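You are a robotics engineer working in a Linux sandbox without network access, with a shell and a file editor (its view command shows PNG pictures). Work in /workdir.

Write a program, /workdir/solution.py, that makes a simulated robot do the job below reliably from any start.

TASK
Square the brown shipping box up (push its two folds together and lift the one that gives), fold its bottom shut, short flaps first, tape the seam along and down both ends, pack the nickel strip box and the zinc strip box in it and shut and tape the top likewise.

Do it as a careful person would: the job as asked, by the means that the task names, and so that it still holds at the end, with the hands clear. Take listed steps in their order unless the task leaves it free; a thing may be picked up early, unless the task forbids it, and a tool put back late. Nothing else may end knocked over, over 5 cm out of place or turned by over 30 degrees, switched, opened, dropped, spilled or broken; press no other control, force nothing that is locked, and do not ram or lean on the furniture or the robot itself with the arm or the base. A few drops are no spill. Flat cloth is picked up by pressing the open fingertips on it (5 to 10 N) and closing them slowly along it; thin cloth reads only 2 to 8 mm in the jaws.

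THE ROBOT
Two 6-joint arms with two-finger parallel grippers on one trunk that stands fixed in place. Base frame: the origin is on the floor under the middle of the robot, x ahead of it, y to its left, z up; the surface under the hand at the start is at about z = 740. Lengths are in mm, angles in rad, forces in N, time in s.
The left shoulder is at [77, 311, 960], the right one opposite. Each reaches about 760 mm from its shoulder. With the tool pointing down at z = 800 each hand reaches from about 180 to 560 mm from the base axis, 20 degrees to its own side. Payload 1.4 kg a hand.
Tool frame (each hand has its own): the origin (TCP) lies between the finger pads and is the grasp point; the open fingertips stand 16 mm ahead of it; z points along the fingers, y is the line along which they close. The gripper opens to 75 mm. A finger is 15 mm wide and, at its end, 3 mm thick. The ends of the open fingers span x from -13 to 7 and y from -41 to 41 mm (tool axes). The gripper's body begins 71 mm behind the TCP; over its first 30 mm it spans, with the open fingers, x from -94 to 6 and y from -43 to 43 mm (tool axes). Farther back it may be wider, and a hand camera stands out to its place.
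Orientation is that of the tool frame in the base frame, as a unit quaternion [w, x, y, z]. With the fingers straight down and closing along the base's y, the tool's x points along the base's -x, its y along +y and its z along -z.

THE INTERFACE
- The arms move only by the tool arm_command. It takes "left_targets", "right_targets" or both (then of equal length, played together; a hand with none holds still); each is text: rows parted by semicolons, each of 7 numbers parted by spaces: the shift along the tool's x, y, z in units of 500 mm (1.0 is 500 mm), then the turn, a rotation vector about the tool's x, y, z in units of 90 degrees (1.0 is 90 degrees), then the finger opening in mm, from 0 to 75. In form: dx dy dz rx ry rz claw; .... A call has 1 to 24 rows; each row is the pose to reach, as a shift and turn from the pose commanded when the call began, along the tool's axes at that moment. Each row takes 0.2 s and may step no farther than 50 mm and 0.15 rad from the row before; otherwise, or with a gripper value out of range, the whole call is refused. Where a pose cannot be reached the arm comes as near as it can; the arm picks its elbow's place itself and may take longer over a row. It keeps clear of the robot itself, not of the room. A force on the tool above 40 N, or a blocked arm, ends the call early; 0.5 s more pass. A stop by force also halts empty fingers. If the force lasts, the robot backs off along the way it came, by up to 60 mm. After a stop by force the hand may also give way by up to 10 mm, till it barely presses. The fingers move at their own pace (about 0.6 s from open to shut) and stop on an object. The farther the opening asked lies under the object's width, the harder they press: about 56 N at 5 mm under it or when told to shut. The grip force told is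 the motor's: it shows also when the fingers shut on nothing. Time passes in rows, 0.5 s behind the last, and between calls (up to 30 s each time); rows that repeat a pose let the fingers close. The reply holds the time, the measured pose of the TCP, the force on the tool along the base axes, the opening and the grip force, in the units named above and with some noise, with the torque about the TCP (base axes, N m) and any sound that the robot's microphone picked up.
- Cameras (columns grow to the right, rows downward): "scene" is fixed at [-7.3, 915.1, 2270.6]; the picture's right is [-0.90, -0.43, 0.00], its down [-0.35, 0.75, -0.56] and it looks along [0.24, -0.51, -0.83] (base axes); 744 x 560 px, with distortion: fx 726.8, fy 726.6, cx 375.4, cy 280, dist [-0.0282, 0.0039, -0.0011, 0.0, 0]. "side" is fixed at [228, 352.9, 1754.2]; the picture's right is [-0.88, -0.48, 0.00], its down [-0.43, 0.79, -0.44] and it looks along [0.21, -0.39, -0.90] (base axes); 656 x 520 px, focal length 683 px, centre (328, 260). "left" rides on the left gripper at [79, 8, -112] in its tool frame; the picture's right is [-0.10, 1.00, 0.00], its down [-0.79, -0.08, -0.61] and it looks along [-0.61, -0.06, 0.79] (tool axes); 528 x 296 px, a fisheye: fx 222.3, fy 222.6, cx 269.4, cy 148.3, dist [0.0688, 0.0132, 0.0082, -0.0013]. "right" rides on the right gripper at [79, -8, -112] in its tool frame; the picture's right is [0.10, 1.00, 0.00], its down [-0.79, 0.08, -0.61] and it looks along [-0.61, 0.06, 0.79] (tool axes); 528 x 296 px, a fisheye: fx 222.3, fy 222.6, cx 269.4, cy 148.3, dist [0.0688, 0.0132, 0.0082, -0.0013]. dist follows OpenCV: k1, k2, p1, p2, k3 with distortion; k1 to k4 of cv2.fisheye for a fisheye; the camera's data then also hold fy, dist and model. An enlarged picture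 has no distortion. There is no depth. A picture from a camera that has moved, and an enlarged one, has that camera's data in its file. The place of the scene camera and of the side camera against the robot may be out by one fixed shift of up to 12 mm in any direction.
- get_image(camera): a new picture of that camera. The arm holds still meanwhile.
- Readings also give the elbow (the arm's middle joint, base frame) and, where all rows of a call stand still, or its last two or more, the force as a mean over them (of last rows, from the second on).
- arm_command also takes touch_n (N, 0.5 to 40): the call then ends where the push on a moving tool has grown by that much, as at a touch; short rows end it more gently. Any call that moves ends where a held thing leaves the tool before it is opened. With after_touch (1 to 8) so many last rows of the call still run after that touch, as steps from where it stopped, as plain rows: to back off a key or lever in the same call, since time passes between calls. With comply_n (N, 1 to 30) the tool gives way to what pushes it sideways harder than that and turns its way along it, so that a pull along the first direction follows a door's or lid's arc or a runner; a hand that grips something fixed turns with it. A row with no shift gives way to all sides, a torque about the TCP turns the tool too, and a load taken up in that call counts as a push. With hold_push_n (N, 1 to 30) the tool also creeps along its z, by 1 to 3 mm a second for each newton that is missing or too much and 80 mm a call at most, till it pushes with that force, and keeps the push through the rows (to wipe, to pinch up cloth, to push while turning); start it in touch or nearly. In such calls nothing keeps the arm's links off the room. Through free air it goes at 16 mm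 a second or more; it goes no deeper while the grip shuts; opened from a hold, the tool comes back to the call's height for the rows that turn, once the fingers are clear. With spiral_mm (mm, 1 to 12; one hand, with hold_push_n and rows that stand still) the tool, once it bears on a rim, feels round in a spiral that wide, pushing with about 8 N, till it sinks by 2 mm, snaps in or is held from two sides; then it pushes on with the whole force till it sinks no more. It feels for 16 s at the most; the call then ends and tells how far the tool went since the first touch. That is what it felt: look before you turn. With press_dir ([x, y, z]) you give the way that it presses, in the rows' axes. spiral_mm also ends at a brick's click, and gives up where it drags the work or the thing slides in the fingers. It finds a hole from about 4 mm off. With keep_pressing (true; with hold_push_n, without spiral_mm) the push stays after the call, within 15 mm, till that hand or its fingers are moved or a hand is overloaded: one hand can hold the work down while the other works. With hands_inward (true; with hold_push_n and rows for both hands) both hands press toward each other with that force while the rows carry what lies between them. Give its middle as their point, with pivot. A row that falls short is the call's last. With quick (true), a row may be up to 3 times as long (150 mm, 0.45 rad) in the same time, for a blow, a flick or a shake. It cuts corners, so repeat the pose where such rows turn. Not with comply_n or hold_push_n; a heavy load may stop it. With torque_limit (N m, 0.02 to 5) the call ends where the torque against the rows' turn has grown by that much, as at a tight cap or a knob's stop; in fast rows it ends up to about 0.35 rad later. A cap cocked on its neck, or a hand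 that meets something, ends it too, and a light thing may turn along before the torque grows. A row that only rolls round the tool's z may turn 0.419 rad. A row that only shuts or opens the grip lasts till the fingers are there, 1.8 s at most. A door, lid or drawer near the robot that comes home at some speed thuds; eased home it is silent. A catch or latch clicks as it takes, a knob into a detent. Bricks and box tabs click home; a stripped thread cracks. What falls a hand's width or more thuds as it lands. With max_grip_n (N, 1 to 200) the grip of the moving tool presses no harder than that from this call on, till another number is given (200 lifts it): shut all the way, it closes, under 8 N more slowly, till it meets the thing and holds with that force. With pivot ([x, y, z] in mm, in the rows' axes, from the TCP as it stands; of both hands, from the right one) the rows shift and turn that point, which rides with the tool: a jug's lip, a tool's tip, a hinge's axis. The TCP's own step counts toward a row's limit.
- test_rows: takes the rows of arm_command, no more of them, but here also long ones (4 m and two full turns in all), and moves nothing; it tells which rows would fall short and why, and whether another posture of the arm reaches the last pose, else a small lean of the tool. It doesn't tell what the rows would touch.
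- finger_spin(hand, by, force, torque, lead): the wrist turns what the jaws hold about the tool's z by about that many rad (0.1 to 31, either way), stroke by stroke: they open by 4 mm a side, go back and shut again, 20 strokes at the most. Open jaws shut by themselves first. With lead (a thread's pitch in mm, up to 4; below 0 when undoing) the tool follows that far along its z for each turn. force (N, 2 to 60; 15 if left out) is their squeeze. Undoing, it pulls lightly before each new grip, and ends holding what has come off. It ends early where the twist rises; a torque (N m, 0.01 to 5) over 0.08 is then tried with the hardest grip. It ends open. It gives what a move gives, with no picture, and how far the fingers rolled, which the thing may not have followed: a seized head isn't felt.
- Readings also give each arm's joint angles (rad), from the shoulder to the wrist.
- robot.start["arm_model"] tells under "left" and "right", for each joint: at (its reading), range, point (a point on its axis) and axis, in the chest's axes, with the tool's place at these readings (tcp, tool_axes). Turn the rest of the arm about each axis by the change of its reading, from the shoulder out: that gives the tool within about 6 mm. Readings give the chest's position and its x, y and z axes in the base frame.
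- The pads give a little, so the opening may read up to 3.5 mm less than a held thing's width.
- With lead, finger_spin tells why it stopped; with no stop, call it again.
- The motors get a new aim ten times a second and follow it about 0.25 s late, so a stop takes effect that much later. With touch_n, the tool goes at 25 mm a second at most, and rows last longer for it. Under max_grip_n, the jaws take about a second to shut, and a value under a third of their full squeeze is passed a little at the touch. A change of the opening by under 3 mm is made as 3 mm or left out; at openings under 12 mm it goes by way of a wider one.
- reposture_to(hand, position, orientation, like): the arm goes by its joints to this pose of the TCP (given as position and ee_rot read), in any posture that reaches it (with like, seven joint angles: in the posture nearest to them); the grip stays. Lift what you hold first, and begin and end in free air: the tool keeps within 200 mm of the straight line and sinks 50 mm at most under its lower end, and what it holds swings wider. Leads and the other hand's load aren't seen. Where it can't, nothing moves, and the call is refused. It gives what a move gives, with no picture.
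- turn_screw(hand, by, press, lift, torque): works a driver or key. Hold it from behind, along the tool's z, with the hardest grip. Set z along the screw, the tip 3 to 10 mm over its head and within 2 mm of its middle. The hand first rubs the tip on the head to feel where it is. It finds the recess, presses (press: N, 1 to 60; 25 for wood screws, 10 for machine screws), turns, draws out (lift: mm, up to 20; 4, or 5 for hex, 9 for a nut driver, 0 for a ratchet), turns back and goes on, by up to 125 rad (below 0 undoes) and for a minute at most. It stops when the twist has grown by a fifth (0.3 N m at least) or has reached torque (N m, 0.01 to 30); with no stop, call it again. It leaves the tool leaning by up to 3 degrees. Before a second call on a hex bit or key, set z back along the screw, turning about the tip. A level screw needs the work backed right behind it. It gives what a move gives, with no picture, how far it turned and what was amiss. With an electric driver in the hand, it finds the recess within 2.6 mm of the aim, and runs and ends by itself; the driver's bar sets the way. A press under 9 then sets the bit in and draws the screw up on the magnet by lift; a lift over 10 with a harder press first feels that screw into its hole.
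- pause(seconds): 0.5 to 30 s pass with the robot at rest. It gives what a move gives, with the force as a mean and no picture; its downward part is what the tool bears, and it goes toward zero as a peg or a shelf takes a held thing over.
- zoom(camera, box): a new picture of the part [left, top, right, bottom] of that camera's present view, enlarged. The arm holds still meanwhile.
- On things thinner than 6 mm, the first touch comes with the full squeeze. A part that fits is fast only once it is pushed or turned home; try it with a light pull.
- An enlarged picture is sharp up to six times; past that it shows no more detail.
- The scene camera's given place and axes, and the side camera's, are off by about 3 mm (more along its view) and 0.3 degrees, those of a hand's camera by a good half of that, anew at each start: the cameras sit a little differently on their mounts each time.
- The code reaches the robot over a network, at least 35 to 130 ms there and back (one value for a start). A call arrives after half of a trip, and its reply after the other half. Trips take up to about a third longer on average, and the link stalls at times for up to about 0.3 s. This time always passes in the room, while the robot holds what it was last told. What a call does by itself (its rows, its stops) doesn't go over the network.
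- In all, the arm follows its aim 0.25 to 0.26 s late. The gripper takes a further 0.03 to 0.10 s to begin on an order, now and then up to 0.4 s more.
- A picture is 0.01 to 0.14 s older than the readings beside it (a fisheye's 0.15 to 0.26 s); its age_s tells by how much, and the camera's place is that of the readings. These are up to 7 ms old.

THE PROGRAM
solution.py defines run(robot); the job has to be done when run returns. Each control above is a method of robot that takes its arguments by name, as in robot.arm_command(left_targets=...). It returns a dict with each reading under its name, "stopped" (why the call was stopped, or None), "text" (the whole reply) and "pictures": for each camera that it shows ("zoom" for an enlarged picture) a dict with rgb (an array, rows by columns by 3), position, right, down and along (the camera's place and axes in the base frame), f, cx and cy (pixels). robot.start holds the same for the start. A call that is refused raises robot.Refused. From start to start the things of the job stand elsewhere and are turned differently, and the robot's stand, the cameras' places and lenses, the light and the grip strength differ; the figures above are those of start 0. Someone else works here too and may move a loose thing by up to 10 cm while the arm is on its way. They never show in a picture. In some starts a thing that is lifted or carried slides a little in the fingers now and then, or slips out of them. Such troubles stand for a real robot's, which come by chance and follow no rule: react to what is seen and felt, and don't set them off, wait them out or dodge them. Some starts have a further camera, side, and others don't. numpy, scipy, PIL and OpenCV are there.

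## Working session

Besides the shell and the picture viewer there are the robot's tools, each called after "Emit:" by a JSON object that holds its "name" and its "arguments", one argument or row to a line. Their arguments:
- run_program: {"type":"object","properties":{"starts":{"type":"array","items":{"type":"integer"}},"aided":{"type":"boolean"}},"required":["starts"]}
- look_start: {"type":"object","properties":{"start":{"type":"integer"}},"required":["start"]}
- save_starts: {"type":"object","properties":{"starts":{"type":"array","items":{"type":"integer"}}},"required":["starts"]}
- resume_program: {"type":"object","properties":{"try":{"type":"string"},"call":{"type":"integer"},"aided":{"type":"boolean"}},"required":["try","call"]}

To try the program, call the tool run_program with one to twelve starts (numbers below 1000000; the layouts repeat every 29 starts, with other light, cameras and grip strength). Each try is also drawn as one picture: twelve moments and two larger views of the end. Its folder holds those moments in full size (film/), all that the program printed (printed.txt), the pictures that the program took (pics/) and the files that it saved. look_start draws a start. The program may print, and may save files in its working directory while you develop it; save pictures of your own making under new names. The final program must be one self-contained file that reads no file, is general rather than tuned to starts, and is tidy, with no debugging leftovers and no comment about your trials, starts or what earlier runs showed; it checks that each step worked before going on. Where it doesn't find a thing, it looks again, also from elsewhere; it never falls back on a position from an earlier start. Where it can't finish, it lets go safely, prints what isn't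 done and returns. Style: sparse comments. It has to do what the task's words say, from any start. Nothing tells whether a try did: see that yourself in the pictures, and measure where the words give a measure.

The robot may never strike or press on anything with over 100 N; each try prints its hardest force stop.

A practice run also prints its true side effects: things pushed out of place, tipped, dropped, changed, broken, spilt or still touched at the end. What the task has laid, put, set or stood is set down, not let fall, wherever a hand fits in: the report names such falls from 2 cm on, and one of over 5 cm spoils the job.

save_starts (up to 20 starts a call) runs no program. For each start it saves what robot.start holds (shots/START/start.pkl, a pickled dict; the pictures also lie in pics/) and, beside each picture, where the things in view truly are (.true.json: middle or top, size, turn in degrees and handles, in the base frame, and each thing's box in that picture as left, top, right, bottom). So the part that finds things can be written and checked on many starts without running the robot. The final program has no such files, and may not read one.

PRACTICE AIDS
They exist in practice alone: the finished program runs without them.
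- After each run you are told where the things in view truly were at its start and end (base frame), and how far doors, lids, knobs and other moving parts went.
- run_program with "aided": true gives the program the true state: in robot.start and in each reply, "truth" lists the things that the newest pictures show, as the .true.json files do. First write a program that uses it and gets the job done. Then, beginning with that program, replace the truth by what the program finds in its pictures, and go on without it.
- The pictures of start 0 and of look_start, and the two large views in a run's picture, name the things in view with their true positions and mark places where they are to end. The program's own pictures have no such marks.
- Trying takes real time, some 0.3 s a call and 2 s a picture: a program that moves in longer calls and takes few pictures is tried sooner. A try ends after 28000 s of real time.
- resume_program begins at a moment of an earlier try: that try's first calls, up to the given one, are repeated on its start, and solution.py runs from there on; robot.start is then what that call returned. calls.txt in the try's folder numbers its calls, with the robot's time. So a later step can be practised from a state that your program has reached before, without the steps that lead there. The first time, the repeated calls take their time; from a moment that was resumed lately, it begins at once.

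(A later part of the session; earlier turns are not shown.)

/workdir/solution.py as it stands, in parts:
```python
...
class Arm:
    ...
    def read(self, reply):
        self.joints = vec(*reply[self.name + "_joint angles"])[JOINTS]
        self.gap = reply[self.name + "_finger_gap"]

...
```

```bash
cd /workdir && cat src/c_see.py src/e_look.py
```

```text
# ---------------------------------------------------------------- seeing

# Each colour as a depth in u = log(R/G), v = log(B/G): positive inside.
COLOURS = {
    "card": lambda u, v: np.minimum(u - v - 0.35, 0.45 - u - v),
    "red": lambda u, v: np.minimum(u - 0.55, u + v - 0.4),
    "gun": lambda u, v: u - v - 0.9,
    "nickel": lambda u, v: np.minimum(v - u - 0.42, -0.17 - u),
    "zinc": lambda u, v: np.minimum(-0.55 - u - v, -0.25 - u),
    "table": lambda u, v: np.minimum(np.minimum(-0.1 - u - v, 0.5 + u + v), 0.3 - np.abs(u - v)),
}
CARD_CHROMA = vec(0.27, -0.33)
# Spreads of the six joint offsets, the base shift, and the camera's shift and turn on its mount.
HAND_ERROR = np.r_[rad([0.5, 0.7, 0.7, 2.5, 2.5, 2.5]), [0.8] * 3, [1.7] * 3, rad([0.17] * 3)]
HAND_PLAY = np.r_[rad([0.08, 0.12, 0.12, 0.3, 0.35, 0.3]), [0.5] * 3, [0.1] * 3, rad([0.03] * 3)]
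FIXED_ERROR = np.r_[[0] * 9, [8] * 3, rad([0.3] * 3)]
FIXED_PLAY = FIXED_ERROR / 4
BLEED = 0.4  # px by which a colour may reach beyond its edge


class Eye:
    def __init__(self, name, arm=None):
        self.name, self.arm, self.mount_error, self.cast, self.mount = name, arm, np.zeros(6), np.zeros(2), None
        self.play = HAND_PLAY if arm else FIXED_PLAY
        self.spread = np.diag(HAND_ERROR if arm else FIXED_ERROR)
        if arm:  # the readings are true near the middle of an arm's reach
            p, _, axes, points = arm.chain.links(arm.chain.solve(vec(300, 300 * arm.side, 800), DOWN)[0])
            self.spread[6:9, :6] = -np.cross(axes, p - points).T * HAND_ERROR[:6]

    @property
    def error(self):
        return np.r_[self.arm.error if self.arm else np.zeros(9), self.mount_error]

    @error.setter
    def error(self, values):
        self.mount_error = values[9:]
        if self.arm:
            self.arm.error = values[:9]


class View:
    def __init__(self, eye, picture, arms):
        self.eye, self.play, self.lens = eye, eye.play, {k: v for k, v in picture.items() if k != "rgb"}
        self.p, self.R = vec(*picture["position"]), aim(vec(*picture["along"]), vec(*picture["right"]))
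        if eye.arm:
            self.joints = eye.arm.joints
            p, R = eye.arm.chain.pose(self.joints)
            self.mount = R.T @ (self.p - p), R.T @ self.R
            eye.mount = eye.mount or self.mount
        else:
            self.mount = self.p, self.R
        self.settle(eye.error)
        rgb = cv2.GaussianBlur(picture["rgb"].astype(np.float32), (0, 0), 0.8) + 4
        self.chroma, self.light = np.log(rgb[..., ::2] / rgb[..., 1:2]), rgb.max(2)
        hidden = np.zeros(rgb.shape[:2], np.uint8)
        for arm in arms:
            for i, part in enumerate(arm.parts(arm.joints + arm.error[:6], arm.gap)):
                part = part[(part - self.p) @ self.R[:, 2] > 0.1 * norm(part - self.p, axis=1)]
                if len(part) > 2 and (arm is not eye.arm or i < 3):
                    cv2.fillConvexPoly(hidden, cv2.convexHull(np.int32(self.project(part))), 1)
        self.clear = (cv2.dilate(hidden, np.ones((7, 7))) == 0) & (cv2.erode(self.light, np.ones((3, 3))) > 14)

    def settle(self, error):
        """Sets the camera's pose for these errors; returns how it shifts and turns with each."""
        p, R, J = np.zeros(3), np.eye(3), np.zeros((6, 15))
        if self.eye.arm:
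            p, R, axes, points = self.eye.arm.chain.links(self.joints + error[:6])
            J[:3, :6], J[3:, :6] = np.cross(axes, p + R @ self.mount[0] - points).T, axes.T
        J[:3, 6:9], J[:3, 9:12], J[3:, 12:] = np.eye(3), R, R
        self.p, self.R = p + error[6:9] + R @ (self.mount[0] + error[9:12]), R @ rot(error[12:]) @ self.mount[1]
        return J

    def project(self, points):
        lens, local = self.lens, (points - self.p) @ self.R
        if lens.get("model") == "fisheye":
            r = norm(local[:, :2], axis=1) + 1e-9
            a = np.minimum(np.arctan2(r, local[:, 2]), 1.5)
            flat = local[:, :2] * (a * np.polyval([*lens["dist"][::-1], 1], a * a) / r)[:, None]
        else:
            k1, k2, p1, p2, k3 = lens.get("dist", np.zeros(5))
            x, y = np.clip(local[:, :2] / np.maximum(local[:, 2:], 1), -1.5, 1.5).T
            r = x * x + y * y
            gain = np.polyval([k3, k2, k1, 1], r) + 2 * p1 * y + 2 * p2 * x
            flat = np.c_[x * gain + p2 * r, y * gain + p1 * r]
        return flat * (lens["f"], lens.get("fy", lens["f"])) + (lens["cx"], lens["cy"])

    def depth(self, colour):
        """How far inside a colour each pixel is; NaN where the robot is in the way."""
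        u, v = np.moveaxis(self.chroma - self.eye.cast, 2, 0)
        return np.where(self.clear, COLOURS[colour](u, v), np.nan).astype(np.float32)

    def outline(self, blocks, spacing):
        """Points on the silhouette of the blocks: block index, place in it, pixel and outward normal."""
        index, place, along = [], [], []
        for i, j in product(range(len(blocks)), range(3)):
            n = int(2 * norm(blocks[i, j + 1]) / spacing + 0.5)
            for a, b, t in product((-1, 1), (-1, 1), (np.arange(n) + 0.5) / max(n, 1) * 2 - 1):
                index.append(i)
                place.append((1, *np.roll((t, a, b), j)))
                along.append(unit(blocks[i, j + 1]))
        index, place = np.array(index), np.array(place)
        points = np.einsum("nk,nkd->nd", place, blocks[index])
        rays = points - self.p
        out = np.cross(rays, along)
        out *= (0.3 * norm(rays, axis=1) / self.lens["f"] / (norm(out, axis=1) + 1e-9))[:, None]
        plus, minus = hits(self.p, rays + out, blocks), hits(self.p, rays - out, blocks)
        out *= np.where(plus, -1, 1)[:, None]
        keep = (plus != minus) & ~hits(self.p, rays + 10 * out, blocks)  # narrow slots show no clean edge
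        points, out = points[keep], out[keep]
        pixels = self.project(points)
        tangent = self.project(points + np.array(along)[keep]) - pixels
        normal = tangent[:, ::-1] * (1, -1) / (norm(tangent, axis=1)[:, None] + 1e-9)
        normal *= np.sign(((self.project(points + out) - pixels) * normal).sum(1))[:, None]
        return index[keep], place[keep], pixels, normal


def sample(image, pixels):
    if not pixels.size:
        return np.zeros(pixels.shape[:2])
    pixels = pixels.astype(np.float32)
    return cv2.remap(image, pixels[..., 0], pixels[..., 1], cv2.INTER_LINEAR, borderValue=np.nan)


def edge_offsets(depth, pixels, normals, reach):
    """Along each normal, how far off the colour ends; NaN where it doesn't, and whether it was in view."""
    t = np.arange(-reach - 2, reach + 3)
    d = sample(depth, pixels[:, None] + normals[:, None] * t[:, None])
    ends = (d[:, :-3] > 0) & (d[:, 1:-2] > 0) & (d[:, 2:-1] <= 0) & (d[:, 3:] <= 0)
    offsets = np.where(ends, t[1:-2] + d[:, 1:-2] / np.maximum(d[:, 1:-2] - d[:, 2:-1], 1e-6), np.inf)
    offsets = offsets[np.arange(len(d)), np.abs(offsets).argmin(1)]
    return np.where(np.isinf(offsets), np.nan, offsets), np.isfinite(d[:, reach:reach + 5]).all(1)


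class Fit:
    """Fits a shape's silhouette to the edges of its colour in some views, with the play of each camera.

    `x` are the shape's parameters, `spread` how well they are known, `score` the share of the outline that fits.
    With `calibrate`, the errors of the arms and cameras are found along with them."""

    def __init__(self, shape, x, spread, views, colour, calibrate=False, reaches=(24, 16, 10, 6, 4, 3, 3), spacing=9, start=None):
        x, spread, n = vec(*x), vec(*spread), len(x)
        eyes = list(dict.fromkeys(view.eye for view in views)) if calibrate else []
        size = n + 16 * len(views) + 15 * len(eyes)
        maps = np.zeros((len(views), 15, size))
        for i, view in enumerate(views):
            maps[i, :, n + 15 * i:n + 15 * i + 15] = np.diag(view.play)
            if calibrate:
                j = n + 16 * len(views) + 15 * eyes.index(view.eye)
                maps[i, :, j:j + 15] = view.eye.spread
        depths, z = [view.depth(colour) for view in views], np.zeros(size)
        z[:n] = 0 if start is None else (start - x) / spread
        for reach in reaches:
            now = x + z[:n] * spread
            blocks = shape(now)
            changes = np.array([shape(now + 0.01 * d) - blocks for d in np.diag(spread)]) * 100
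            H, g, self.counts = np.eye(size), -z, []
            for bleed, (view, depth, A) in enumerate(zip(views, depths, maps), n + 15 * len(views)):
                twist = view.settle(A @ z + (0 if calibrate else view.eye.error)) @ A
                index, place, pixels, normals = view.outline(blocks, spacing)
                offsets, shown = edge_offsets(depth, pixels + normals * BLEED * z[bleed], normals, reach)
                found = np.isfinite(offsets)
                self.counts.append(((np.abs(offsets[shown]) < 2).sum(), shown.sum()))
                index, place, pixels, normals, offsets = (a[found] for a in (index, place, pixels, normals, offsets))
                points = np.einsum("nk,nkd->nd", place, blocks[index])
                slope = np.stack([((view.project(points + d) - pixels) * normals).sum(1) for d in np.eye(3)], 1)
                J = -np.c_[slope, np.cross(points - view.p, slope)] @ twist
                J[:, :n], J[:, bleed] = np.einsum("nk,pnkd,nd->np", place, changes[:, index], slope), BLEED
                weight = 1 / (1 + (offsets * 4 / reach) ** 2) / (0.8 + reach / 8) ** 2
                H, g = H + (J.T * weight) @ J, g + (J.T * weight) @ offsets
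            z = z + np.linalg.solve(H, g)
        self.x, self.spread = x + z[:n] * spread, np.sqrt(np.diag(np.linalg.inv(H))[:n]) * spread
        self.blocks = shape(self.x)
        self.matched, shown = np.sum(self.counts, axis=0)
        self.score = self.matched / max(shown, 15)
        self.play = norm(z[n:n + 15 * len(views)].reshape(-1, 15), axis=1)
        self.errors = {eye: eye.spread @ e for eye, e in zip(eyes, z[size - 15 * len(eyes):].reshape(-1, 15))}
        for view in views:
            view.settle(view.eye.error)


CELL, MARGIN = 5, 60
GRID = np.stack(np.meshgrid(np.arange(0, 900, CELL), np.arange(-800, 600, CELL), indexing="ij"), 2)


def plan_view(views, colour, height):
    """How many of the views show a colour at each point of a level grid."""
    points = np.dstack([GRID, np.full(GRID.shape[:2], height)]).reshape(-1, 3)
    return sum(np.float32(sample(view.depth(colour), view.project(points).reshape(GRID.shape)) > 0) for view in views)


def best_place(points, images, yaws, near, within):
    """The place and turn on the grid at which the points, each on its image, gather most."""
    far, best = 1e4 * (norm(GRID - vec(*near), axis=2) > within), (-np.inf, None)
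    for yaw in yaws:
        total = -far
        for (i, j), image in zip(np.round((points @ Rz(yaw).T)[:, :2] / CELL).astype(int) + MARGIN, images):
            total = total + image[i:i + GRID.shape[0], j:j + GRID.shape[1]]
        if total.max() > best[0]:
            best = total.max(), vec(*GRID.reshape(-1, 2)[total.argmax()], yaw)
    return best[1]


def search(blocks, views, colour, yaws, near=(400, -100), within=480):
    """Where on the table most of a shape shows its colour."""
    pitch = norm(np.ptp(corners(blocks), axis=0)) / 14
    points = np.vstack([b[0] + np.array(list(product(*[np.linspace(-0.9, 0.9, 2 + int(2 * norm(h) / pitch))
                                                       for h in b[1:]]))) @ b[1:] for b in blocks])
    points = points[np.unique(np.round(points / pitch * 2), axis=0, return_index=True)[1]]
    heights = TABLE + np.round(points[:, 2] / 12) * 12
    votes = {z: np.pad(plan_view(views, colour, z) - plan_view(views, "table", z) / 2, MARGIN) for z in np.unique(heights)}
    return best_place(points, [votes[z] for z in heights], yaws, near, within)


def find_table(views, seed):
    """The table's bounds, and the place of the leaflet that hides its far part."""
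    green = np.uint8(plan_view(views, "table", TABLE) > 1)
    solid = cv2.morphologyEx(green, cv2.MORPH_OPEN, np.ones((5, 5)))
    labels = cv2.connectedComponents(cv2.dilate(solid, np.ones((9, 9))))[1]
    solid *= np.isin(labels, labels[norm(GRID - seed[:2], axis=2) < 260]).astype(np.uint8)
    rows, columns = np.flatnonzero(solid.sum(1) > 16), np.flatnonzero(solid.sum(0) > 16)
    bounds = GRID[rows[[0, -1]], columns[[0, -1]]]
    rim = [(vec(0, y, 0), -X) for y in range(-200, 201, 10)] + [(vec(x, 210 * k, 0), Y * k) for x in range(10, 70, 10) for k in (-1, 1)]
    points = np.array([p + out * d for d in (6, 16, -6, -16) for p, out in rim])
    image = np.pad(np.float32(green), MARGIN)
    images = [image] * (2 * len(rim)) + [-2 * image] * (2 * len(rim))
    return bounds, best_place(points, images, range(-24, 25, 2), (620, bounds[:, 1].mean() + 80), 220)
# ---------------------------------------------------------------- looking about

CAMERA = vec(79, 0, -112)
# Camera places and picture headings that between them show each joint's offset.
SURVEY = {"right": [((220, -300, 1080), 90), ((380, -100, 1080), 90), ((150, -200, 1160), 90),
                    ((150, -200, 1080), 270), ((300, -200, 1080), 270), ((380, -200, 1080), 300)],
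          "left": [((300, 200, 1020), 60), ((380, 100, 1080), 60), ((220, 0, 1080), 60),
                   ((220, -100, 1080), 210), ((300, -100, 1080), 240), ((300, 100, 1080), 240)]}
STRIPS = ("nickel", "zinc")
LOOSE = {"gun": (GUN_RED, GUN, "red", 360), "nickel": (STRIP, STRIP, "nickel", 180), "zinc": (STRIP, STRIP, "zinc", 180)}


def viewpoint(place, target, up=180, gap=None):
    """The goal that puts the hand's camera at a place, with the target clear of the fingers."""
    return Goal(place, aim(vec(*target) - place, vec(cos(up), sin(up), 0)) @ Ry(24), gap, at=CAMERA)


class Watcher(Arms):
    def __init__(self, robot):
        super().__init__(robot)
        self.eyes = {arm: Eye(arm.name, arm) for arm in self.both}
        self.eyes["scene"] = Eye("scene")
        self.places, self.up = {}, "side"
        self.obstacles["leaflet"] = [block((820, 0, 880), (270, 900, 140))]
        self.obstacles["box"] = [block((400, 0, TABLE), (900, 900, 80))]

    def look(self, who, hiding=None):
        eye = self.eyes[who]
        return View(eye, self.call("get_image", camera=eye.name)["pictures"][eye.name], hiding or self.both)

    def look_near(self, arm, hiding=None):
        """A view from the hand for measuring things against the hand itself."""
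        view = self.look(arm, hiding)
        view.play, view.mount = 0 * view.play, view.eye.mount
        return view

    def look_from(self, arm, goal):
        self.travel(arm, goal, hold=2)
        return self.look(arm)

    def calibrate(self):
        """Learns the arms' and cameras' errors from many views of the flat carton; returns the views."""
        self.park()
        views = [self.look(who) for who in self.eyes]
        x = search(lying(), views, "card", range(-90, 90, 6))
        target = box_shape("side", x)[:, 0].mean(0)
        views = []
        for arm in self.both:
            goals = [viewpoint(place, target, up) for place, up in SURVEY[arm.name]]
            views += [self.look_from(arm, goal) for goal in goals if arm.solve(goal)[1] > 0]
            views.append(self.look_from(arm, viewpoint((240, 330 * arm.side - 120, 1120), (430, 310 * arm.side - 140, TABLE))))
            self.park(arm)
        views.append(self.look("scene"))
        fit = Fit(partial(box_shape, "side"), x, (30, 30, 8), views, "card", calibrate=True)
        self.log("calibration", fit.x, fit.score, fit.play.max())
        if fit.score < 0.7 or fit.play.max() > 4.5 or any(good < 0.35 * shown for good, shown in fit.counts if shown > 80):
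            raise Trouble("the views of the flat box do not agree")
        inside = corners(fit.blocks * vec(1, 0.8, 0.8, 0.8)[:, None])
        for eye, error in fit.errors.items():
            eye.error, samples = error, []
            for view in (view for view in views if view.eye is eye):
                view.settle(error)
                pixels = view.project(inside)[None]
                samples.append(sample(view.chroma, pixels)[sample(view.depth("card"), pixels) > 0])
            if sum(map(len, samples)) > 20:
                eye.cast = np.median(np.vstack(samples), axis=0) - CARD_CHROMA
        for arm in self.both:
            arm.resync()
        self.places["box"] = facing(fit.x, views)
        return views

    def survey(self):
        views = self.calibrate()
        self.bounds, self.leaflet = find_table(views, self.places["box"])
        self.obstacles["leaflet"] = on_table(LEAFLET, self.leaflet)
        self.expect(lies(self.places["box"]))
        self.obstacles["box"] = box_shape(*self.expected[0])
        for name in LOOSE:
            self.note(name, self.fit_loose(name, views).x)

    def note(self, name, x):
        self.places[name] = x
        self.obstacles[name] = on_table(LOOSE[name][1], x)

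    def gaze(self, arm, target, offsets):
        """A view of the target from the best of some offsets; their y is towards the arm's side."""
        goals = [viewpoint(target + vec(x, y * arm.side, z), target, 180 - turn * arm.side)
                 for x, y, z in offsets for turn in (0, 30, 60, -30)]
        return self.look_from(arm, best_of(goals, lambda goal: np.minimum(self.margins(arm, [goal]), 35)))

    def fit_loose(self, name, views, x=None):
        shape, _, colour, period = LOOSE[name]
        if x is None:
            x = search(shape, views, colour, range(0, period, 6), (450, self.bounds[:, 1].mean()), 450)
        fit = Fit(lambda x: on_table(shape, x), x, (10, 10, 8), views, colour, reaches=(12, 8, 6, 4, 3, 3), spacing=5)
        fit.good = any(good > max(25, 0.55 * shown) for good, shown in (fit.counts[0], np.sum(fit.counts, axis=0)))
        self.log(name, fit.x, fit.score, fit.matched)
        return fit

    def find_loose(self, name):
        """Looks at the gun or a strip box from above; if it isn't there, looks for it from farther off."""
        arm = self.right if name == "gun" else self.left
        for height in (260, 380, 330):
            x = self.places[name]
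            offsets = [(dx, dy, height) for dx in (-70, -140, 0, -210) for dy in (0, 80)]
            views = [self.gaze(arm, vec(x[0], x[1], TABLE + 25), offsets), self.look("scene")]
            fit = self.fit_loose(name, views, x)
            if not fit.good:
                fit = self.fit_loose(name, views)
            if fit.matched > 20:
                self.note(name, fit.x)
            if fit.good and norm(fit.x[:2] - x[:2]) < 60:
                return fit.x
        raise Trouble("the %s was not found" % name)

    def expect(self, *states):
        """Names the states in which the box may be found next, the likeliest first."""
        self.expected = states

    def note_box(self, up, x):
        self.up, self.places["box"], self.obstacles["box"] = up, x, box_bulk(up, x)

    def fit_box(self, up, x, views):
        spread = (15, 15, 6, 0.3 if x[3] < 4 else 8) if up == "side" else (15, 15, 6, 3, 8, 8, 8, 8)
        fit = Fit(partial(box_shape, up), x, spread, views, "card")
        fit.up = up
        self.log("box", up, fit.x, fit.score, fit.matched)
        return fit

    def find_box(self):
        """Looks at the box from both sides; if it isn't as expected, searches and looks again from higher up."""
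        def best(fits):
            return max(fits, key=lambda fit: fit.score - (fit.matched < 60))

        def likeliest(fits):
            return fits[0] if fits[0].score > best(fits).score - 0.04 and fits[0].matched >= 60 else best(fits)

        def searched(up, x):
            blocks = placed(box_shape(up, np.r_[0, 0, 0, x[3:]]), np.eye(3), -TABLE * Z)
            found = search(blocks, views, "card", x[2] + np.arange(-72, 73, 6), x[:2], 200)
            return best(self.fit_box(up, np.r_[found[:2], turn, x[3:]], views) for turn in (found[2], x[2], x[2] - 25, x[2] + 25))

        up, x = self.expected[0]
        shut = up != "side" and x[4] > 45  # the angle of shut flaps shows best from low down
        for height, aside, least in ((RIM[up] + 105, 250, 0.68) if shut else (1120, 190, 0.68), (1170, 190, 0.58)):
            self.obstacles["box"] = np.vstack([box_bulk(*state) for state in self.expected])
            target = corners(box_shape(*self.expected[0])).mean(0)
            offsets = [(dx, aside + dy, height - target[2]) for dx in (-130, -190, -70) for dy in (0, 60)]
            views = [self.gaze(arm, target, offsets) for arm in self.both]
            self.park()
            views.append(self.look("scene"))
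            fits = [self.fit_box(*state, views) for state in self.expected]
            if best(fits).score < 0.75:
                fits = [best([fit, searched(*state)]) for fit, state in zip(fits, self.expected)]
            fit = likeliest(fits)
            if fit.score > least and fit.matched >= 60:
                self.note_box(fit.up, fit.x)
                self.expect((fit.up, fit.x))
                return fit.x
            states = [(up, np.r_[f.x[:3], x[3:]]) for f, (up, x) in zip(fits, self.expected)]
            self.expect(states.pop(fits.index(fit)), *states)
        raise Trouble("the box was not found as it should be")

    def refit_box(self, views, spread, reaches):
        x = self.places["box"]
        fit = Fit(lambda place: box_shape(self.up, np.r_[place, x[3:]]), x[:3], spread, views, "card", reaches=reaches)
        fit.x = np.r_[fit.x, x[3:]]
        return fit

    def confirm_box(self, *arms):
        """A last look before touching the box, to see that it is still where it was."""
        x = self.places["box"]
        fit = self.refit_box([self.look(who) for who in (*arms, "scene")], (4, 4, 2), (10, 6, 4, 3))
        self.log("confirm", (fit.x - x)[:3], fit.score, fit.counts)
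        if fit.score < 0.45 or norm(fit.x[:2] - x[:2]) > 9:
            raise Trouble("the box has been moved")

    def watch_box(self):
        """Sees from the fixed camera whether the box has been dragged."""
        view = self.look("scene")
        view.play = 0 * view.play
        fit = self.refit_box([view], (5, 5, 1.2), (8, 6, 4, 3, 3))
        if fit.score > 0.45 and fit.matched > 30:
            self.places["box"] = fit.x

    def contents(self, x):
        """The strip boxes that are seen in the open box, each with its extent along it."""
        view = self.gaze(self.left, vec(*x[:2], TABLE + 40), [(dx, dy, 300) for dx in (0, -40, -75) for dy in (0, 30, 55)])
        found = {}
        for name in STRIPS:
            points = (GRID[plan_view([view], name, TABLE + 40) > 0] - x[:2]) @ Rz(x[2])[:2, :2]
            points = points[(np.abs(points) < (LONG / 2, SHORT / 2)).all(1)]
            self.log("contents", name, len(points))
            if len(points) > 10:
                found[name] = np.percentile(points[:, 0], (4, 96))
        return found

    def log(self, *a):
        pass

    probe = trace = log


def facing(x, views):
    """The flat carton's place or its half turn, whichever has a dark slot between the upper flaps."""
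    def slot(x):
        points = np.array([(along * k, across - 40, 9) for across in range(-12, 13, 2) for along in range(60, 110, 5) for k in (-1, 1)])
        points = points @ Rz(x[2]).T + (*x[:2], TABLE)
        total = 0
        for view in views:
            light = sample(np.where(view.clear, np.log(view.light), np.nan), view.project(points)[None]).reshape(13, -1)
            total += np.nansum(np.minimum(light[0], light[-1]) - light[4:9].min(0))
        return total

    x = max(x, vec(*(x[:2] - 140 * Rz(x[2])[:2, 1]), x[2] + 180), key=slot)
    return vec(*x[:2], wrap(x[2]))
```

```bash
cd /workdir && python3 tools/final.py && python3 -c "
import ast;ast.parse(open('solution.py').read());import solution" && grep -nE "open\(|print\(|truth|pickle" solution.py; cp solution.py old/final_121.py
```

```text
2003 lines, longest 144
1981:                print("Beginning anew: %s." % trouble)
1999:        print("The box is packed and taped.")
2001:        print("Not done: %s (%s)." % (", ".join(job.unfinished()), trouble))
```

Emit:
{"name": "run_program", "arguments": {
  "starts": [290,291,293,295,297,299,302,305,308,311,316,318]
}}

```text
start 290: the program ran to its end; ended at 1370 s after 742 calls; force stops 0; side effects: none; picture: runs/121_start290/film.png
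truly, at the start (base frame, mm): brown shipping box middle [479.0, -93.0, 742.0], turned -98.0 degrees; nickel strip box middle [347.0, 118.0, 758.0], turned 106.0 degrees; brown shipping box inside top [440.0, -88.0, 813.0], turned -98.0 degrees; zinc strip box middle [541.0, 119.0, 758.0], turned 28.0 degrees; brown shipping box back bottom flap middle [380.0, -221.0, 751.0], turned to 0.0 degrees (shut 90.0, open 0.0); brown shipping box front bottom flap middle [399.0, -82.0, 742.0], turned to 0.0 degrees (shut 90.0, open 0.0); brown shipping box left bottom flap middle [407.0, -53.0, 748.0], turned to 0.0 degrees (shut 90.0, open 0.0); brown shipping box right bottom flap middle [380.0, -251.0, 744.0], turned to -0.0 degrees (shut 90.0, open 0.0); brown shipping box back wall middle [461.0, -232.0, 751.0], turned to 178.0 degrees (shut 90.0, open 0.0); brown shipping box left wall middle [483.0, -63.0, 748.0], turned to 2.0 degrees (shut 90.0, open 0.0); brown shipping box right wall middle [457.0, -262.0, 744.0], turned to 2.0 degrees (shut 90.0, open 0.0); brown shipping box back top flap middle [542.0, -242.0, 751.0], turned to 0.0 degrees (shut 90.0, open 0.0); brown shipping box front top flap middle [560.0, -104.0, 742.0], turned to 0.0 degrees (shut 90.0, open 0.0); brown shipping box left top flap middle [560.0, -73.0, 748.0], turned to 0.0 degrees (shut 90.0, open 0.0); brown shipping box right top flap middle [534.0, -272.0, 744.0], turned to -0.0 degrees (shut 90.0, open 0.0)
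truly, at the end (base frame, mm): brown shipping box middle [444.0, -73.0, 787.0], turned 2.0 degrees; nickel strip box middle [467.0, -135.0, 764.0], turned 92.0 degrees; brown shipping box inside top [447.0, -144.0, 748.0], turned 2.0 degrees; zinc strip box middle [409.0, -145.0, 765.0], turned -89.0 degrees; brown shipping box left top flap middle [381.0, -147.0, 829.0], turned to 90.0 degrees (shut 90.0, open 0.0); brown shipping box back top flap middle [448.0, -181.0, 833.0], turned to 89.9 degrees (shut 90.0, open 0.0); brown shipping box left wall middle [345.0, -148.0, 787.0], turned to 89.9 degrees (shut 90.0, open 0.0); brown shipping box back wall middle [450.0, -216.0, 787.0], turned to 90.1 degrees (shut 90.0, open 0.0); brown shipping box front top flap middle [445.0, -108.0, 833.0], turned to 90.3 degrees (shut 90.0, open 0.0); brown shipping box left bottom flap middle [381.0, -147.0, 745.0], turned to 89.7 degrees (shut 90.0, open 0.0); brown shipping box back bottom flap middle [448.0, -181.0, 742.0], turned to 90.0 degrees (shut 90.0, open 0.0); brown shipping box front bottom flap middle [445.0, -108.0, 742.0], turned to 90.0 degrees (shut 90.0, open 0.0); red tape gun middle [578.0, -473.0, 769.0], turned 6.0 degrees
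truly, parts that move: brown shipping box back bottom flap turns from 90 (shut) to 0 (open) degrees: 0 at the start, -2.9 to 90.4 on the way, 90 at the end; brown shipping box front bottom flap turns from 90 (shut) to 0 (open) degrees: 0 at the start, -0.6 to 90.3 on the way, 90 at the end; brown shipping box left bottom flap turns from 90 (shut) to 0 (open) degrees: 0 at the start, 0 to 142 on the way, 89.7 at the end; brown shipping box right bottom flap turns from 90 (shut) to 0 (open) degrees: -0 at the start, -0 to 143.8 on the way, 89.7 at the end; brown shipping box back wall turns from 90 (shut) to 0 (open) degrees: 178 at the start, 45 to 178 on the way, 90.1 at the end; brown shipping box left wall turns from 90 (shut) to 0 (open) degrees: 2 at the start, 2 to 135 on the way, 89.9 at the end; brown shipping box right wall turns from 90 (shut) to 0 (open) degrees: 2 at the start, 2 to 135 on the way, 89.9 at the end; brown shipping box back top flap turns from 90 (shut) to 0 (open) degrees: 0 at the start, -1.5 to 90.3 on the way, 89.9 at the end
The box is packed and taped.

start 291: the program ran to its end; ended at 1572 s after 838 calls; force stops 0; side effects: none; picture: runs/121_start291/film.png
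truly, at the start (base frame, mm): brown shipping box middle [293.0, -8.0, 742.0], turned -67.0 degrees; nickel strip box middle [236.0, 174.0, 758.0], turned -59.0 degrees; brown shipping box inside top [257.0, -24.0, 813.0], turned -67.0 degrees; zinc strip box middle [372.0, 180.0, 758.0], turned -52.0 degrees; brown shipping box front bottom flap middle [219.0, -40.0, 742.0], turned to 0.0 degrees (shut 90.0, open 0.0); brown shipping box left bottom flap middle [210.0, -11.0, 748.0], turned to 0.0 degrees (shut 90.0, open 0.0); brown shipping box left wall middle [282.0, 19.0, 748.0], turned to 2.0 degrees (shut 90.0, open 0.0); brown shipping box back bottom flap middle [274.0, -169.0, 751.0], turned to 0.0 degrees (shut 90.0, open 0.0); brown shipping box back wall middle [349.0, -137.0, 751.0], turned to 178.0 degrees (shut 90.0, open 0.0); brown shipping box left top flap middle [353.0, 50.0, 748.0], turned to 0.0 degrees (shut 90.0, open 0.0); brown shipping box front top flap middle [368.0, 24.0, 742.0], turned to 0.0 degrees (shut 90.0, open 0.0); brown shipping box right bottom flap middle [289.0, -195.0, 744.0], turned to -0.0 degrees (shut 90.0, open 0.0); brown shipping box right wall middle [361.0, -165.0, 744.0], turned to 2.0 degrees (shut 90.0, open 0.0); brown shipping box back top flap middle [423.0, -105.0, 751.0], turned to 0.0 degrees (shut 90.0, open 0.0); brown shipping box right top flap middle [432.0, -134.0, 744.0], turned to -0.0 degrees (shut 90.0, open 0.0); red tape gun middle [375.0, -344.0, 769.0], turned 6.0 degrees
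truly, at the end (base frame, mm): brown shipping box middle [364.0, 49.0, 787.0], turned 20.0 degrees; nickel strip box middle [419.0, 4.0, 765.0], turned -72.0 degrees; brown shipping box inside top [389.0, -19.0, 748.0], turned 20.0 degrees; zinc strip box middle [358.0, -28.0, 765.0], turned -70.0 degrees; red tape gun middle [377.0, -343.0, 769.0], turned 7.0 degrees; brown shipping box left top flap middle [327.0, -41.0, 829.0], turned to 90.0 degrees (shut 90.0, open 0.0); brown shipping box back top flap middle [402.0, -53.0, 833.0], turned to 90.1 degrees (shut 90.0, open 0.0); brown shipping box left wall middle [294.0, -54.0, 787.0], turned to 89.8 degrees (shut 90.0, open 0.0); brown shipping box back wall middle [414.0, -86.0, 787.0], turned to 90.2 degrees (shut 90.0, open 0.0); brown shipping box front top flap middle [377.0, 15.0, 833.0], turned to 90.3 degrees (shut 90.0, open 0.0); brown shipping box left bottom flap middle [327.0, -41.0, 745.0], turned to 89.7 degrees (shut 90.0, open 0.0); brown shipping box back bottom flap middle [402.0, -53.0, 742.0], turned to 90.0 degrees (shut 90.0, open 0.0); brown shipping box front bottom flap middle [377.0, 15.0, 742.0], turned to 90.0 degrees (shut 90.0, open 0.0)
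truly, parts that move: brown shipping box front bottom flap turns from 90 (shut) to 0 (open) degrees: 0 at the start, -0.7 to 90.3 on the way, 90 at the end; brown shipping box left bottom flap turns from 90 (shut) to 0 (open) degrees: 0 at the start, 0 to 142.1 on the way, 89.7 at the end; brown shipping box left wall turns from 90 (shut) to 0 (open) degrees: 2 at the start, 2 to 135 on the way, 89.8 at the end; brown shipping box back bottom flap turns from 90 (shut) to 0 (open) degrees: 0 at the start, -3.8 to 90.4 on the way, 90 at the end; brown shipping box back wall turns from 90 (shut) to 0 (open) degrees: 178 at the start, 45 to 178 on the way, 90.2 at the end; brown shipping box left top flap turns from 90 (shut) to 0 (open) degrees: 0 at the start, 0 to 129.3 on the way, 90 at the end; brown shipping box front top flap turns from 90 (shut) to 0 (open) degrees: 0 at the start, -1.7 to 90.3 on the way, 90.3 at the end; brown shipping box right bottom flap turns from 90 (shut) to 0 (open) degrees: -0 at the start, -0 to 143.2 on the way, 89.7 at the end
The box is packed and taped.

start 293: the program ran to its end; ended at 1503 s after 773 calls; force stops 0; side effects: none; picture: runs/121_start293/film.png
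truly, at the start (base frame, mm): brown shipping box middle [379.0, -132.0, 742.0], turned -3.0 degrees; nickel strip box middle [305.0, 58.0, 758.0], turned -115.0 degrees; brown shipping box inside top [377.0, -171.0, 813.0], turned -3.0 degrees; zinc strip box middle [501.0, 96.0, 758.0], turned 38.0 degrees; brown shipping box left bottom flap middle [345.0, -207.0, 748.0], turned to 0.0 degrees (shut 90.0, open 0.0); brown shipping box front bottom flap middle [375.0, -213.0, 742.0], turned to 0.0 degrees (shut 90.0, open 0.0); brown shipping box left wall middle [349.0, -130.0, 748.0], turned to 2.0 degrees (shut 90.0, open 0.0); brown shipping box left top flap middle [353.0, -53.0, 748.0], turned to 0.0 degrees (shut 90.0, open 0.0); brown shipping box front top flap middle [383.0, -50.0, 742.0], turned to 0.0 degrees (shut 90.0, open 0.0); brown shipping box back bottom flap middle [514.0, -220.0, 751.0], turned to 0.0 degrees (shut 90.0, open 0.0); brown shipping box back wall middle [518.0, -139.0, 751.0], turned to 178.0 degrees (shut 90.0, open 0.0); brown shipping box back top flap middle [523.0, -57.0, 751.0], turned to 0.0 degrees (shut 90.0, open 0.0); brown shipping box right top flap middle [552.0, -63.0, 744.0], turned to -0.0 degrees (shut 90.0, open 0.0); red tape gun middle [496.0, -489.0, 769.0], turned -3.0 degrees; box leaflet middle [733.0, -82.0, 873.0], turned -90.0 degrees
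truly, at the end (base frame, mm): brown shipping box middle [447.0, -80.0, 787.0], turned 0.0 degrees; nickel strip box middle [467.0, -142.0, 764.0], turned -90.0 degrees; brown shipping box inside top [447.0, -152.0, 748.0], turned 0.0 degrees; zinc strip box middle [411.0, -151.0, 765.0], turned -91.0 degrees; brown shipping box left top flap middle [381.0, -152.0, 829.0], turned to 90.0 degrees (shut 90.0, open 0.0); brown shipping box back top flap middle [447.0, -188.0, 833.0], turned to 90.1 degrees (shut 90.0, open 0.0); brown shipping box left wall middle [345.0, -152.0, 787.0], turned to 89.9 degrees (shut 90.0, open 0.0); brown shipping box back wall middle [447.0, -224.0, 787.0], turned to 90.1 degrees (shut 90.0, open 0.0); brown shipping box front top flap middle [447.0, -116.0, 833.0], turned to 90.3 degrees (shut 90.0, open 0.0); brown shipping box left bottom flap middle [381.0, -152.0, 745.0], turned to 89.7 degrees (shut 90.0, open 0.0); brown shipping box right top flap middle [513.0, -153.0, 829.0], turned to 90.0 degrees (shut 90.0, open 0.0); brown shipping box back bottom flap middle [447.0, -188.0, 742.0], turned to 90.0 degrees (shut 90.0, open 0.0); red tape gun middle [505.0, -494.0, 769.0], turned -3.0 degrees; brown shipping box front bottom flap middle [447.0, -116.0, 742.0], turned to 90.0 degrees (shut 90.0, open 0.0); brown shipping box right wall middle [549.0, -153.0, 787.0], turned to 89.9 degrees (shut 90.0, open 0.0)
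truly, parts that move: brown shipping box left bottom flap turns from 90 (shut) to 0 (open) degrees: 0 at the start, 0 to 142.4 on the way, 89.7 at the end; brown shipping box front bottom flap turns from 90 (shut) to 0 (open) degrees: 0 at the start, -0.5 to 90.3 on the way, 90 at the end; brown shipping box left wall turns from 90 (shut) to 0 (open) degrees: 2 at the start, 2 to 135 on the way, 89.9 at the end; brown shipping box left top flap turns from 90 (shut) to 0 (open) degrees: 0 at the start, 0 to 129.3 on the way, 90 at the end; brown shipping box front top flap turns from 90 (shut) to 0 (open) degrees: 0 at the start, -2 to 90.4 on the way, 90.3 at the end; brown shipping box back bottom flap turns from 90 (shut) to 0 (open) degrees: 0 at the start, -2 to 90.4 on the way, 90 at the end; brown shipping box back wall turns from 90 (shut) to 0 (open) degrees: 178 at the start, 45 to 178 on the way, 90.1 at the end; brown shipping box back top flap turns from 90 (shut) to 0 (open) degrees: 0 at the start, -1.6 to 90.3 on the way, 90.1 at the end
The box is packed and taped.

start 295: the program ran to its end; ended at 1602 s after 820 calls; force stops 0; side effects: none; picture: runs/121_start295/film.png
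truly, at the start (base frame, mm): brown shipping box middle [412.0, -162.0, 742.0], turned -74.0 degrees; nickel strip box middle [318.0, 72.0, 758.0], turned 49.0 degrees; brown shipping box inside top [374.0, -173.0, 813.0], turned -74.0 degrees; zinc strip box middle [506.0, 42.0, 758.0], turned 75.0 degrees; brown shipping box front bottom flap middle [334.0, -185.0, 742.0], turned to 0.0 degrees (shut 90.0, open 0.0); brown shipping box left bottom flap middle [329.0, -155.0, 748.0], turned to 0.0 degrees (shut 90.0, open 0.0); brown shipping box back bottom flap middle [373.0, -319.0, 751.0], turned to 0.0 degrees (shut 90.0, open 0.0); brown shipping box left wall middle [403.0, -133.0, 748.0], turned to 2.0 degrees (shut 90.0, open 0.0); brown shipping box back wall middle [451.0, -296.0, 751.0], turned to 178.0 degrees (shut 90.0, open 0.0); brown shipping box left top flap middle [477.0, -111.0, 748.0], turned to 0.0 degrees (shut 90.0, open 0.0); brown shipping box front top flap middle [490.0, -139.0, 742.0], turned to 0.0 degrees (shut 90.0, open 0.0); brown shipping box back top flap middle [529.0, -273.0, 751.0], turned to 0.0 degrees (shut 90.0, open 0.0); red tape gun middle [440.0, -527.0, 769.0], turned 0.0 degrees; box leaflet middle [673.0, -155.0, 873.0], turned -85.0 degrees
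truly, at the end (base frame, mm): brown shipping box middle [394.0, 26.0, 787.0], turned 13.0 degrees; nickel strip box middle [436.0, -18.0, 765.0], turned -78.0 degrees; brown shipping box inside top [409.0, -44.0, 748.0], turned 13.0 degrees; zinc strip box middle [375.0, -38.0, 765.0], turned 102.0 degrees; brown shipping box left top flap middle [345.0, -58.0, 829.0], turned to 90.0 degrees (shut 90.0, open 0.0); brown shipping box back top flap middle [418.0, -79.0, 833.0], turned to 90.0 degrees (shut 90.0, open 0.0); brown shipping box back wall middle [425.0, -114.0, 787.0], turned to 90.3 degrees (shut 90.0, open 0.0); brown shipping box left wall middle [310.0, -66.0, 787.0], turned to 89.7 degrees (shut 90.0, open 0.0); red tape gun middle [449.0, -533.0, 769.0], turned -1.0 degrees; brown shipping box front top flap middle [401.0, -8.0, 833.0], turned to 90.3 degrees (shut 90.0, open 0.0); brown shipping box left bottom flap middle [345.0, -58.0, 745.0], turned to 89.7 degrees (shut 90.0, open 0.0); brown shipping box back bottom flap middle [418.0, -79.0, 742.0], turned to 90.0 degrees (shut 90.0, open 0.0); brown shipping box right top flap middle [474.0, -29.0, 829.0], turned to 90.0 degrees (shut 90.0, open 0.0); brown shipping box front bottom flap middle [401.0, -8.0, 742.0], turned to 90.0 degrees (shut 90.0, open 0.0); brown shipping box right wall middle [509.0, -21.0, 787.0], turned to 89.7 degrees (shut 90.0, open 0.0)
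truly, parts that move: brown shipping box front bottom flap turns from 90 (shut) to 0 (open) degrees: 0 at the start, 0 to 90.3 on the way, 90 at the end; brown shipping box left bottom flap turns from 90 (shut) to 0 (open) degrees: 0 at the start, 0 to 142.1 on the way, 89.7 at the end; brown shipping box back bottom flap turns from 90 (shut) to 0 (open) degrees: 0 at the start, -2.2 to 90.4 on the way, 90 at the end; brown shipping box left wall turns from 90 (shut) to 0 (open) degrees: 2 at the start, 2 to 135 on the way, 89.7 at the end; brown shipping box back wall turns from 90 (shut) to 0 (open) degrees: 178 at the start, 45 to 178 on the way, 90.3 at the end; brown shipping box left top flap turns from 90 (shut) to 0 (open) degrees: 0 at the start, 0 to 129.4 on the way, 90 at the end; brown shipping box front top flap turns from 90 (shut) to 0 (open) degrees: 0 at the start, -2.6 to 90.4 on the way, 90.3 at the end; brown shipping box back top flap turns from 90 (shut) to 0 (open) degrees: 0 at the start, -2.5 to 90.4 on the way, 90 at the end
The box is packed and taped.

start 297: the program crashed; ended at 537 s after 219 calls; force stops 0; side effects: ct carton back bottom is still touched; ct carton front bottom is still touched; picture: runs/121_start297/film.png
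truly, at the start (base frame, mm): brown shipping box middle [410.0, -128.0, 742.0], turned -73.0 degrees; nickel strip box middle [425.0, 120.0, 758.0], turned -4.0 degrees; brown shipping box inside top [372.0, -140.0, 813.0], turned -73.0 degrees; zinc strip box middle [568.0, 70.0, 758.0], turned -123.0 degrees; brown shipping box front bottom flap middle [332.0, -153.0, 742.0], turned to 0.0 degrees (shut 90.0, open 0.0); brown shipping box left bottom flap middle [327.0, -123.0, 748.0], turned to 0.0 degrees (shut 90.0, open 0.0); brown shipping box left wall middle [401.0, -100.0, 748.0], turned to 2.0 degrees (shut 90.0, open 0.0); brown shipping box back bottom flap middle [374.0, -286.0, 751.0], turned to 0.0 degrees (shut 90.0, open 0.0); brown shipping box back wall middle [452.0, -262.0, 751.0], turned to 178.0 degrees (shut 90.0, open 0.0); brown shipping box left top flap middle [475.0, -76.0, 748.0], turned to 0.0 degrees (shut 90.0, open 0.0); brown shipping box front top flap middle [488.0, -104.0, 742.0], turned to 0.0 degrees (shut 90.0, open 0.0); brown shipping box back top flap middle [530.0, -237.0, 751.0], turned to 0.0 degrees (shut 90.0, open 0.0); red tape gun middle [561.0, -448.0, 769.0], turned 2.0 degrees
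truly, at the end (base frame, mm): brown shipping box middle [421.0, -95.0, 856.0], turned 175.0 degrees; nickel strip box middle [329.0, 161.0, 758.0], turned -90.0 degrees; brown shipping box inside top [414.0, -166.0, 896.0], turned 175.0 degrees; zinc strip box middle [506.0, 182.0, 758.0], turned 1.0 degrees; brown shipping box front bottom flap middle [417.0, -130.0, 901.0], turned to 90.4 degrees (shut 90.0, open 0.0); brown shipping box back bottom flap middle [406.0, -223.0, 935.0], turned to 23.9 degrees (shut 90.0, open 0.0); brown shipping box right bottom flap middle [347.0, -161.0, 898.0], turned to 90.1 degrees (shut 90.0, open 0.0); brown shipping box left bottom flap middle [479.0, -171.0, 898.0], turned to 90.2 degrees (shut 90.0, open 0.0); brown shipping box back wall middle [405.0, -238.0, 856.0], turned to 91.5 degrees (shut 90.0, open 0.0); brown shipping box right wall middle [311.0, -158.0, 856.0], turned to 88.5 degrees (shut 90.0, open 0.0); brown shipping box left wall middle [514.0, -175.0, 856.0], turned to 88.5 degrees (shut 90.0, open 0.0); brown shipping box front top flap middle [420.0, -101.0, 775.0], turned to 9.1 degrees (shut 90.0, open 0.0); brown shipping box right top flap middle [311.0, -158.0, 779.0], turned to 0.0 degrees (shut 90.0, open 0.0); brown shipping box back top flap middle [405.0, -239.0, 775.0], turned to -1.5 degrees (shut 90.0, open 0.0); brown shipping box left top flap middle [514.0, -176.0, 779.0], turned to 0.0 degrees (shut 90.0, open 0.0); red tape gun middle [561.0, -448.0, 769.0], turned 2.0 degrees
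truly, parts that move: brown shipping box front bottom flap turns from 90 (shut) to 0 (open) degrees: 0 at the start, -0.6 to 90.4 on the way, 90.4 at the end; brown shipping box left bottom flap turns from 90 (shut) to 0 (open) degrees: 0 at the start, 0 to 142.5 on the way, 90.2 at the end; brown shipping box left wall turns from 90 (shut) to 0 (open) degrees: 2 at the start, 2 to 135 on the way, 88.5 at the end; brown shipping box back bottom flap turns from 90 (shut) to 0 (open) degrees: 0 at the start, -1.9 to 32.3 on the way, 23.9 at the end; brown shipping box back wall turns from 90 (shut) to 0 (open) degrees: 178 at the start, 45 to 178 on the way, 91.5 at the end; brown shipping box left top flap turns from 90 (shut) to 0 (open) degrees: 0 at the start, 0 to 0 on the way, 0 at the end; brown shipping box front top flap turns from 90 (shut) to 0 (open) degrees: 0 at the start, 0 to 9.1 on the way, 9.1 at the end; brown shipping box back top flap turns from 90 (shut) to 0 (open) degrees: 0 at the start, -1.5 to 1.3 on the way, -1.5 at the end
Traceback (most recent call last):
  File "solution.py", line 1978, in work
    step[0](*step[1:], x)
    ~~~~~~~^^^^^^^^^^^^^^
  File "solution.py", line 1838, in seal
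    self.fold_long(x)
    ~~~~~~~~~~~~~~^^^
  File "solution.py", line 1813, in fold_long
    raise Trouble("the box has slid aside")
<run_path>.Trouble: the box has slid aside

During handling of the above exception, another exception occurred:

Traceback (most recent call last):
  File "solution.py", line 1996, in run
    job.work()
    ~~~~~~~~^^
  File "solution.py", line 1981, in work
    print("Beginning anew: %s." % trouble)
                                  ^^^^^^^
NameError: name 'trouble' is not defined. Did you mean: 'Trouble'?

start 299: the program ran to its end; ended at 1482 s after 837 calls; force stops 0; side effects: none; picture: runs/121_start299/film.png
truly, at the start (base frame, mm): brown shipping box middle [442.0, -98.0, 742.0], turned -95.0 degrees; nickel strip box middle [337.0, 114.0, 758.0], turned 86.0 degrees; brown shipping box inside top [403.0, -95.0, 813.0], turned -95.0 degrees; zinc strip box middle [448.0, 142.0, 758.0], turned 105.0 degrees; brown shipping box front bottom flap middle [361.0, -91.0, 742.0], turned to 0.0 degrees (shut 90.0, open 0.0); brown shipping box left bottom flap middle [367.0, -61.0, 748.0], turned to 0.0 degrees (shut 90.0, open 0.0); brown shipping box back bottom flap middle [349.0, -231.0, 751.0], turned to 0.0 degrees (shut 90.0, open 0.0); brown shipping box left wall middle [445.0, -68.0, 748.0], turned to 2.0 degrees (shut 90.0, open 0.0); brown shipping box right bottom flap middle [351.0, -261.0, 744.0], turned to -0.0 degrees (shut 90.0, open 0.0); brown shipping box back wall middle [430.0, -237.0, 751.0], turned to 178.0 degrees (shut 90.0, open 0.0); brown shipping box right wall middle [428.0, -268.0, 744.0], turned to 2.0 degrees (shut 90.0, open 0.0); brown shipping box left top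 flap middle [522.0, -74.0, 748.0], turned to 0.0 degrees (shut 90.0, open 0.0); brown shipping box front top flap middle [523.0, -105.0, 742.0], turned to 0.0 degrees (shut 90.0, open 0.0); brown shipping box back top flap middle [511.0, -244.0, 751.0], turned to 0.0 degrees (shut 90.0, open 0.0); red tape gun middle [468.0, -417.0, 769.0], turned 7.0 degrees; box leaflet middle [706.0, -36.0, 873.0], turned -89.0 degrees
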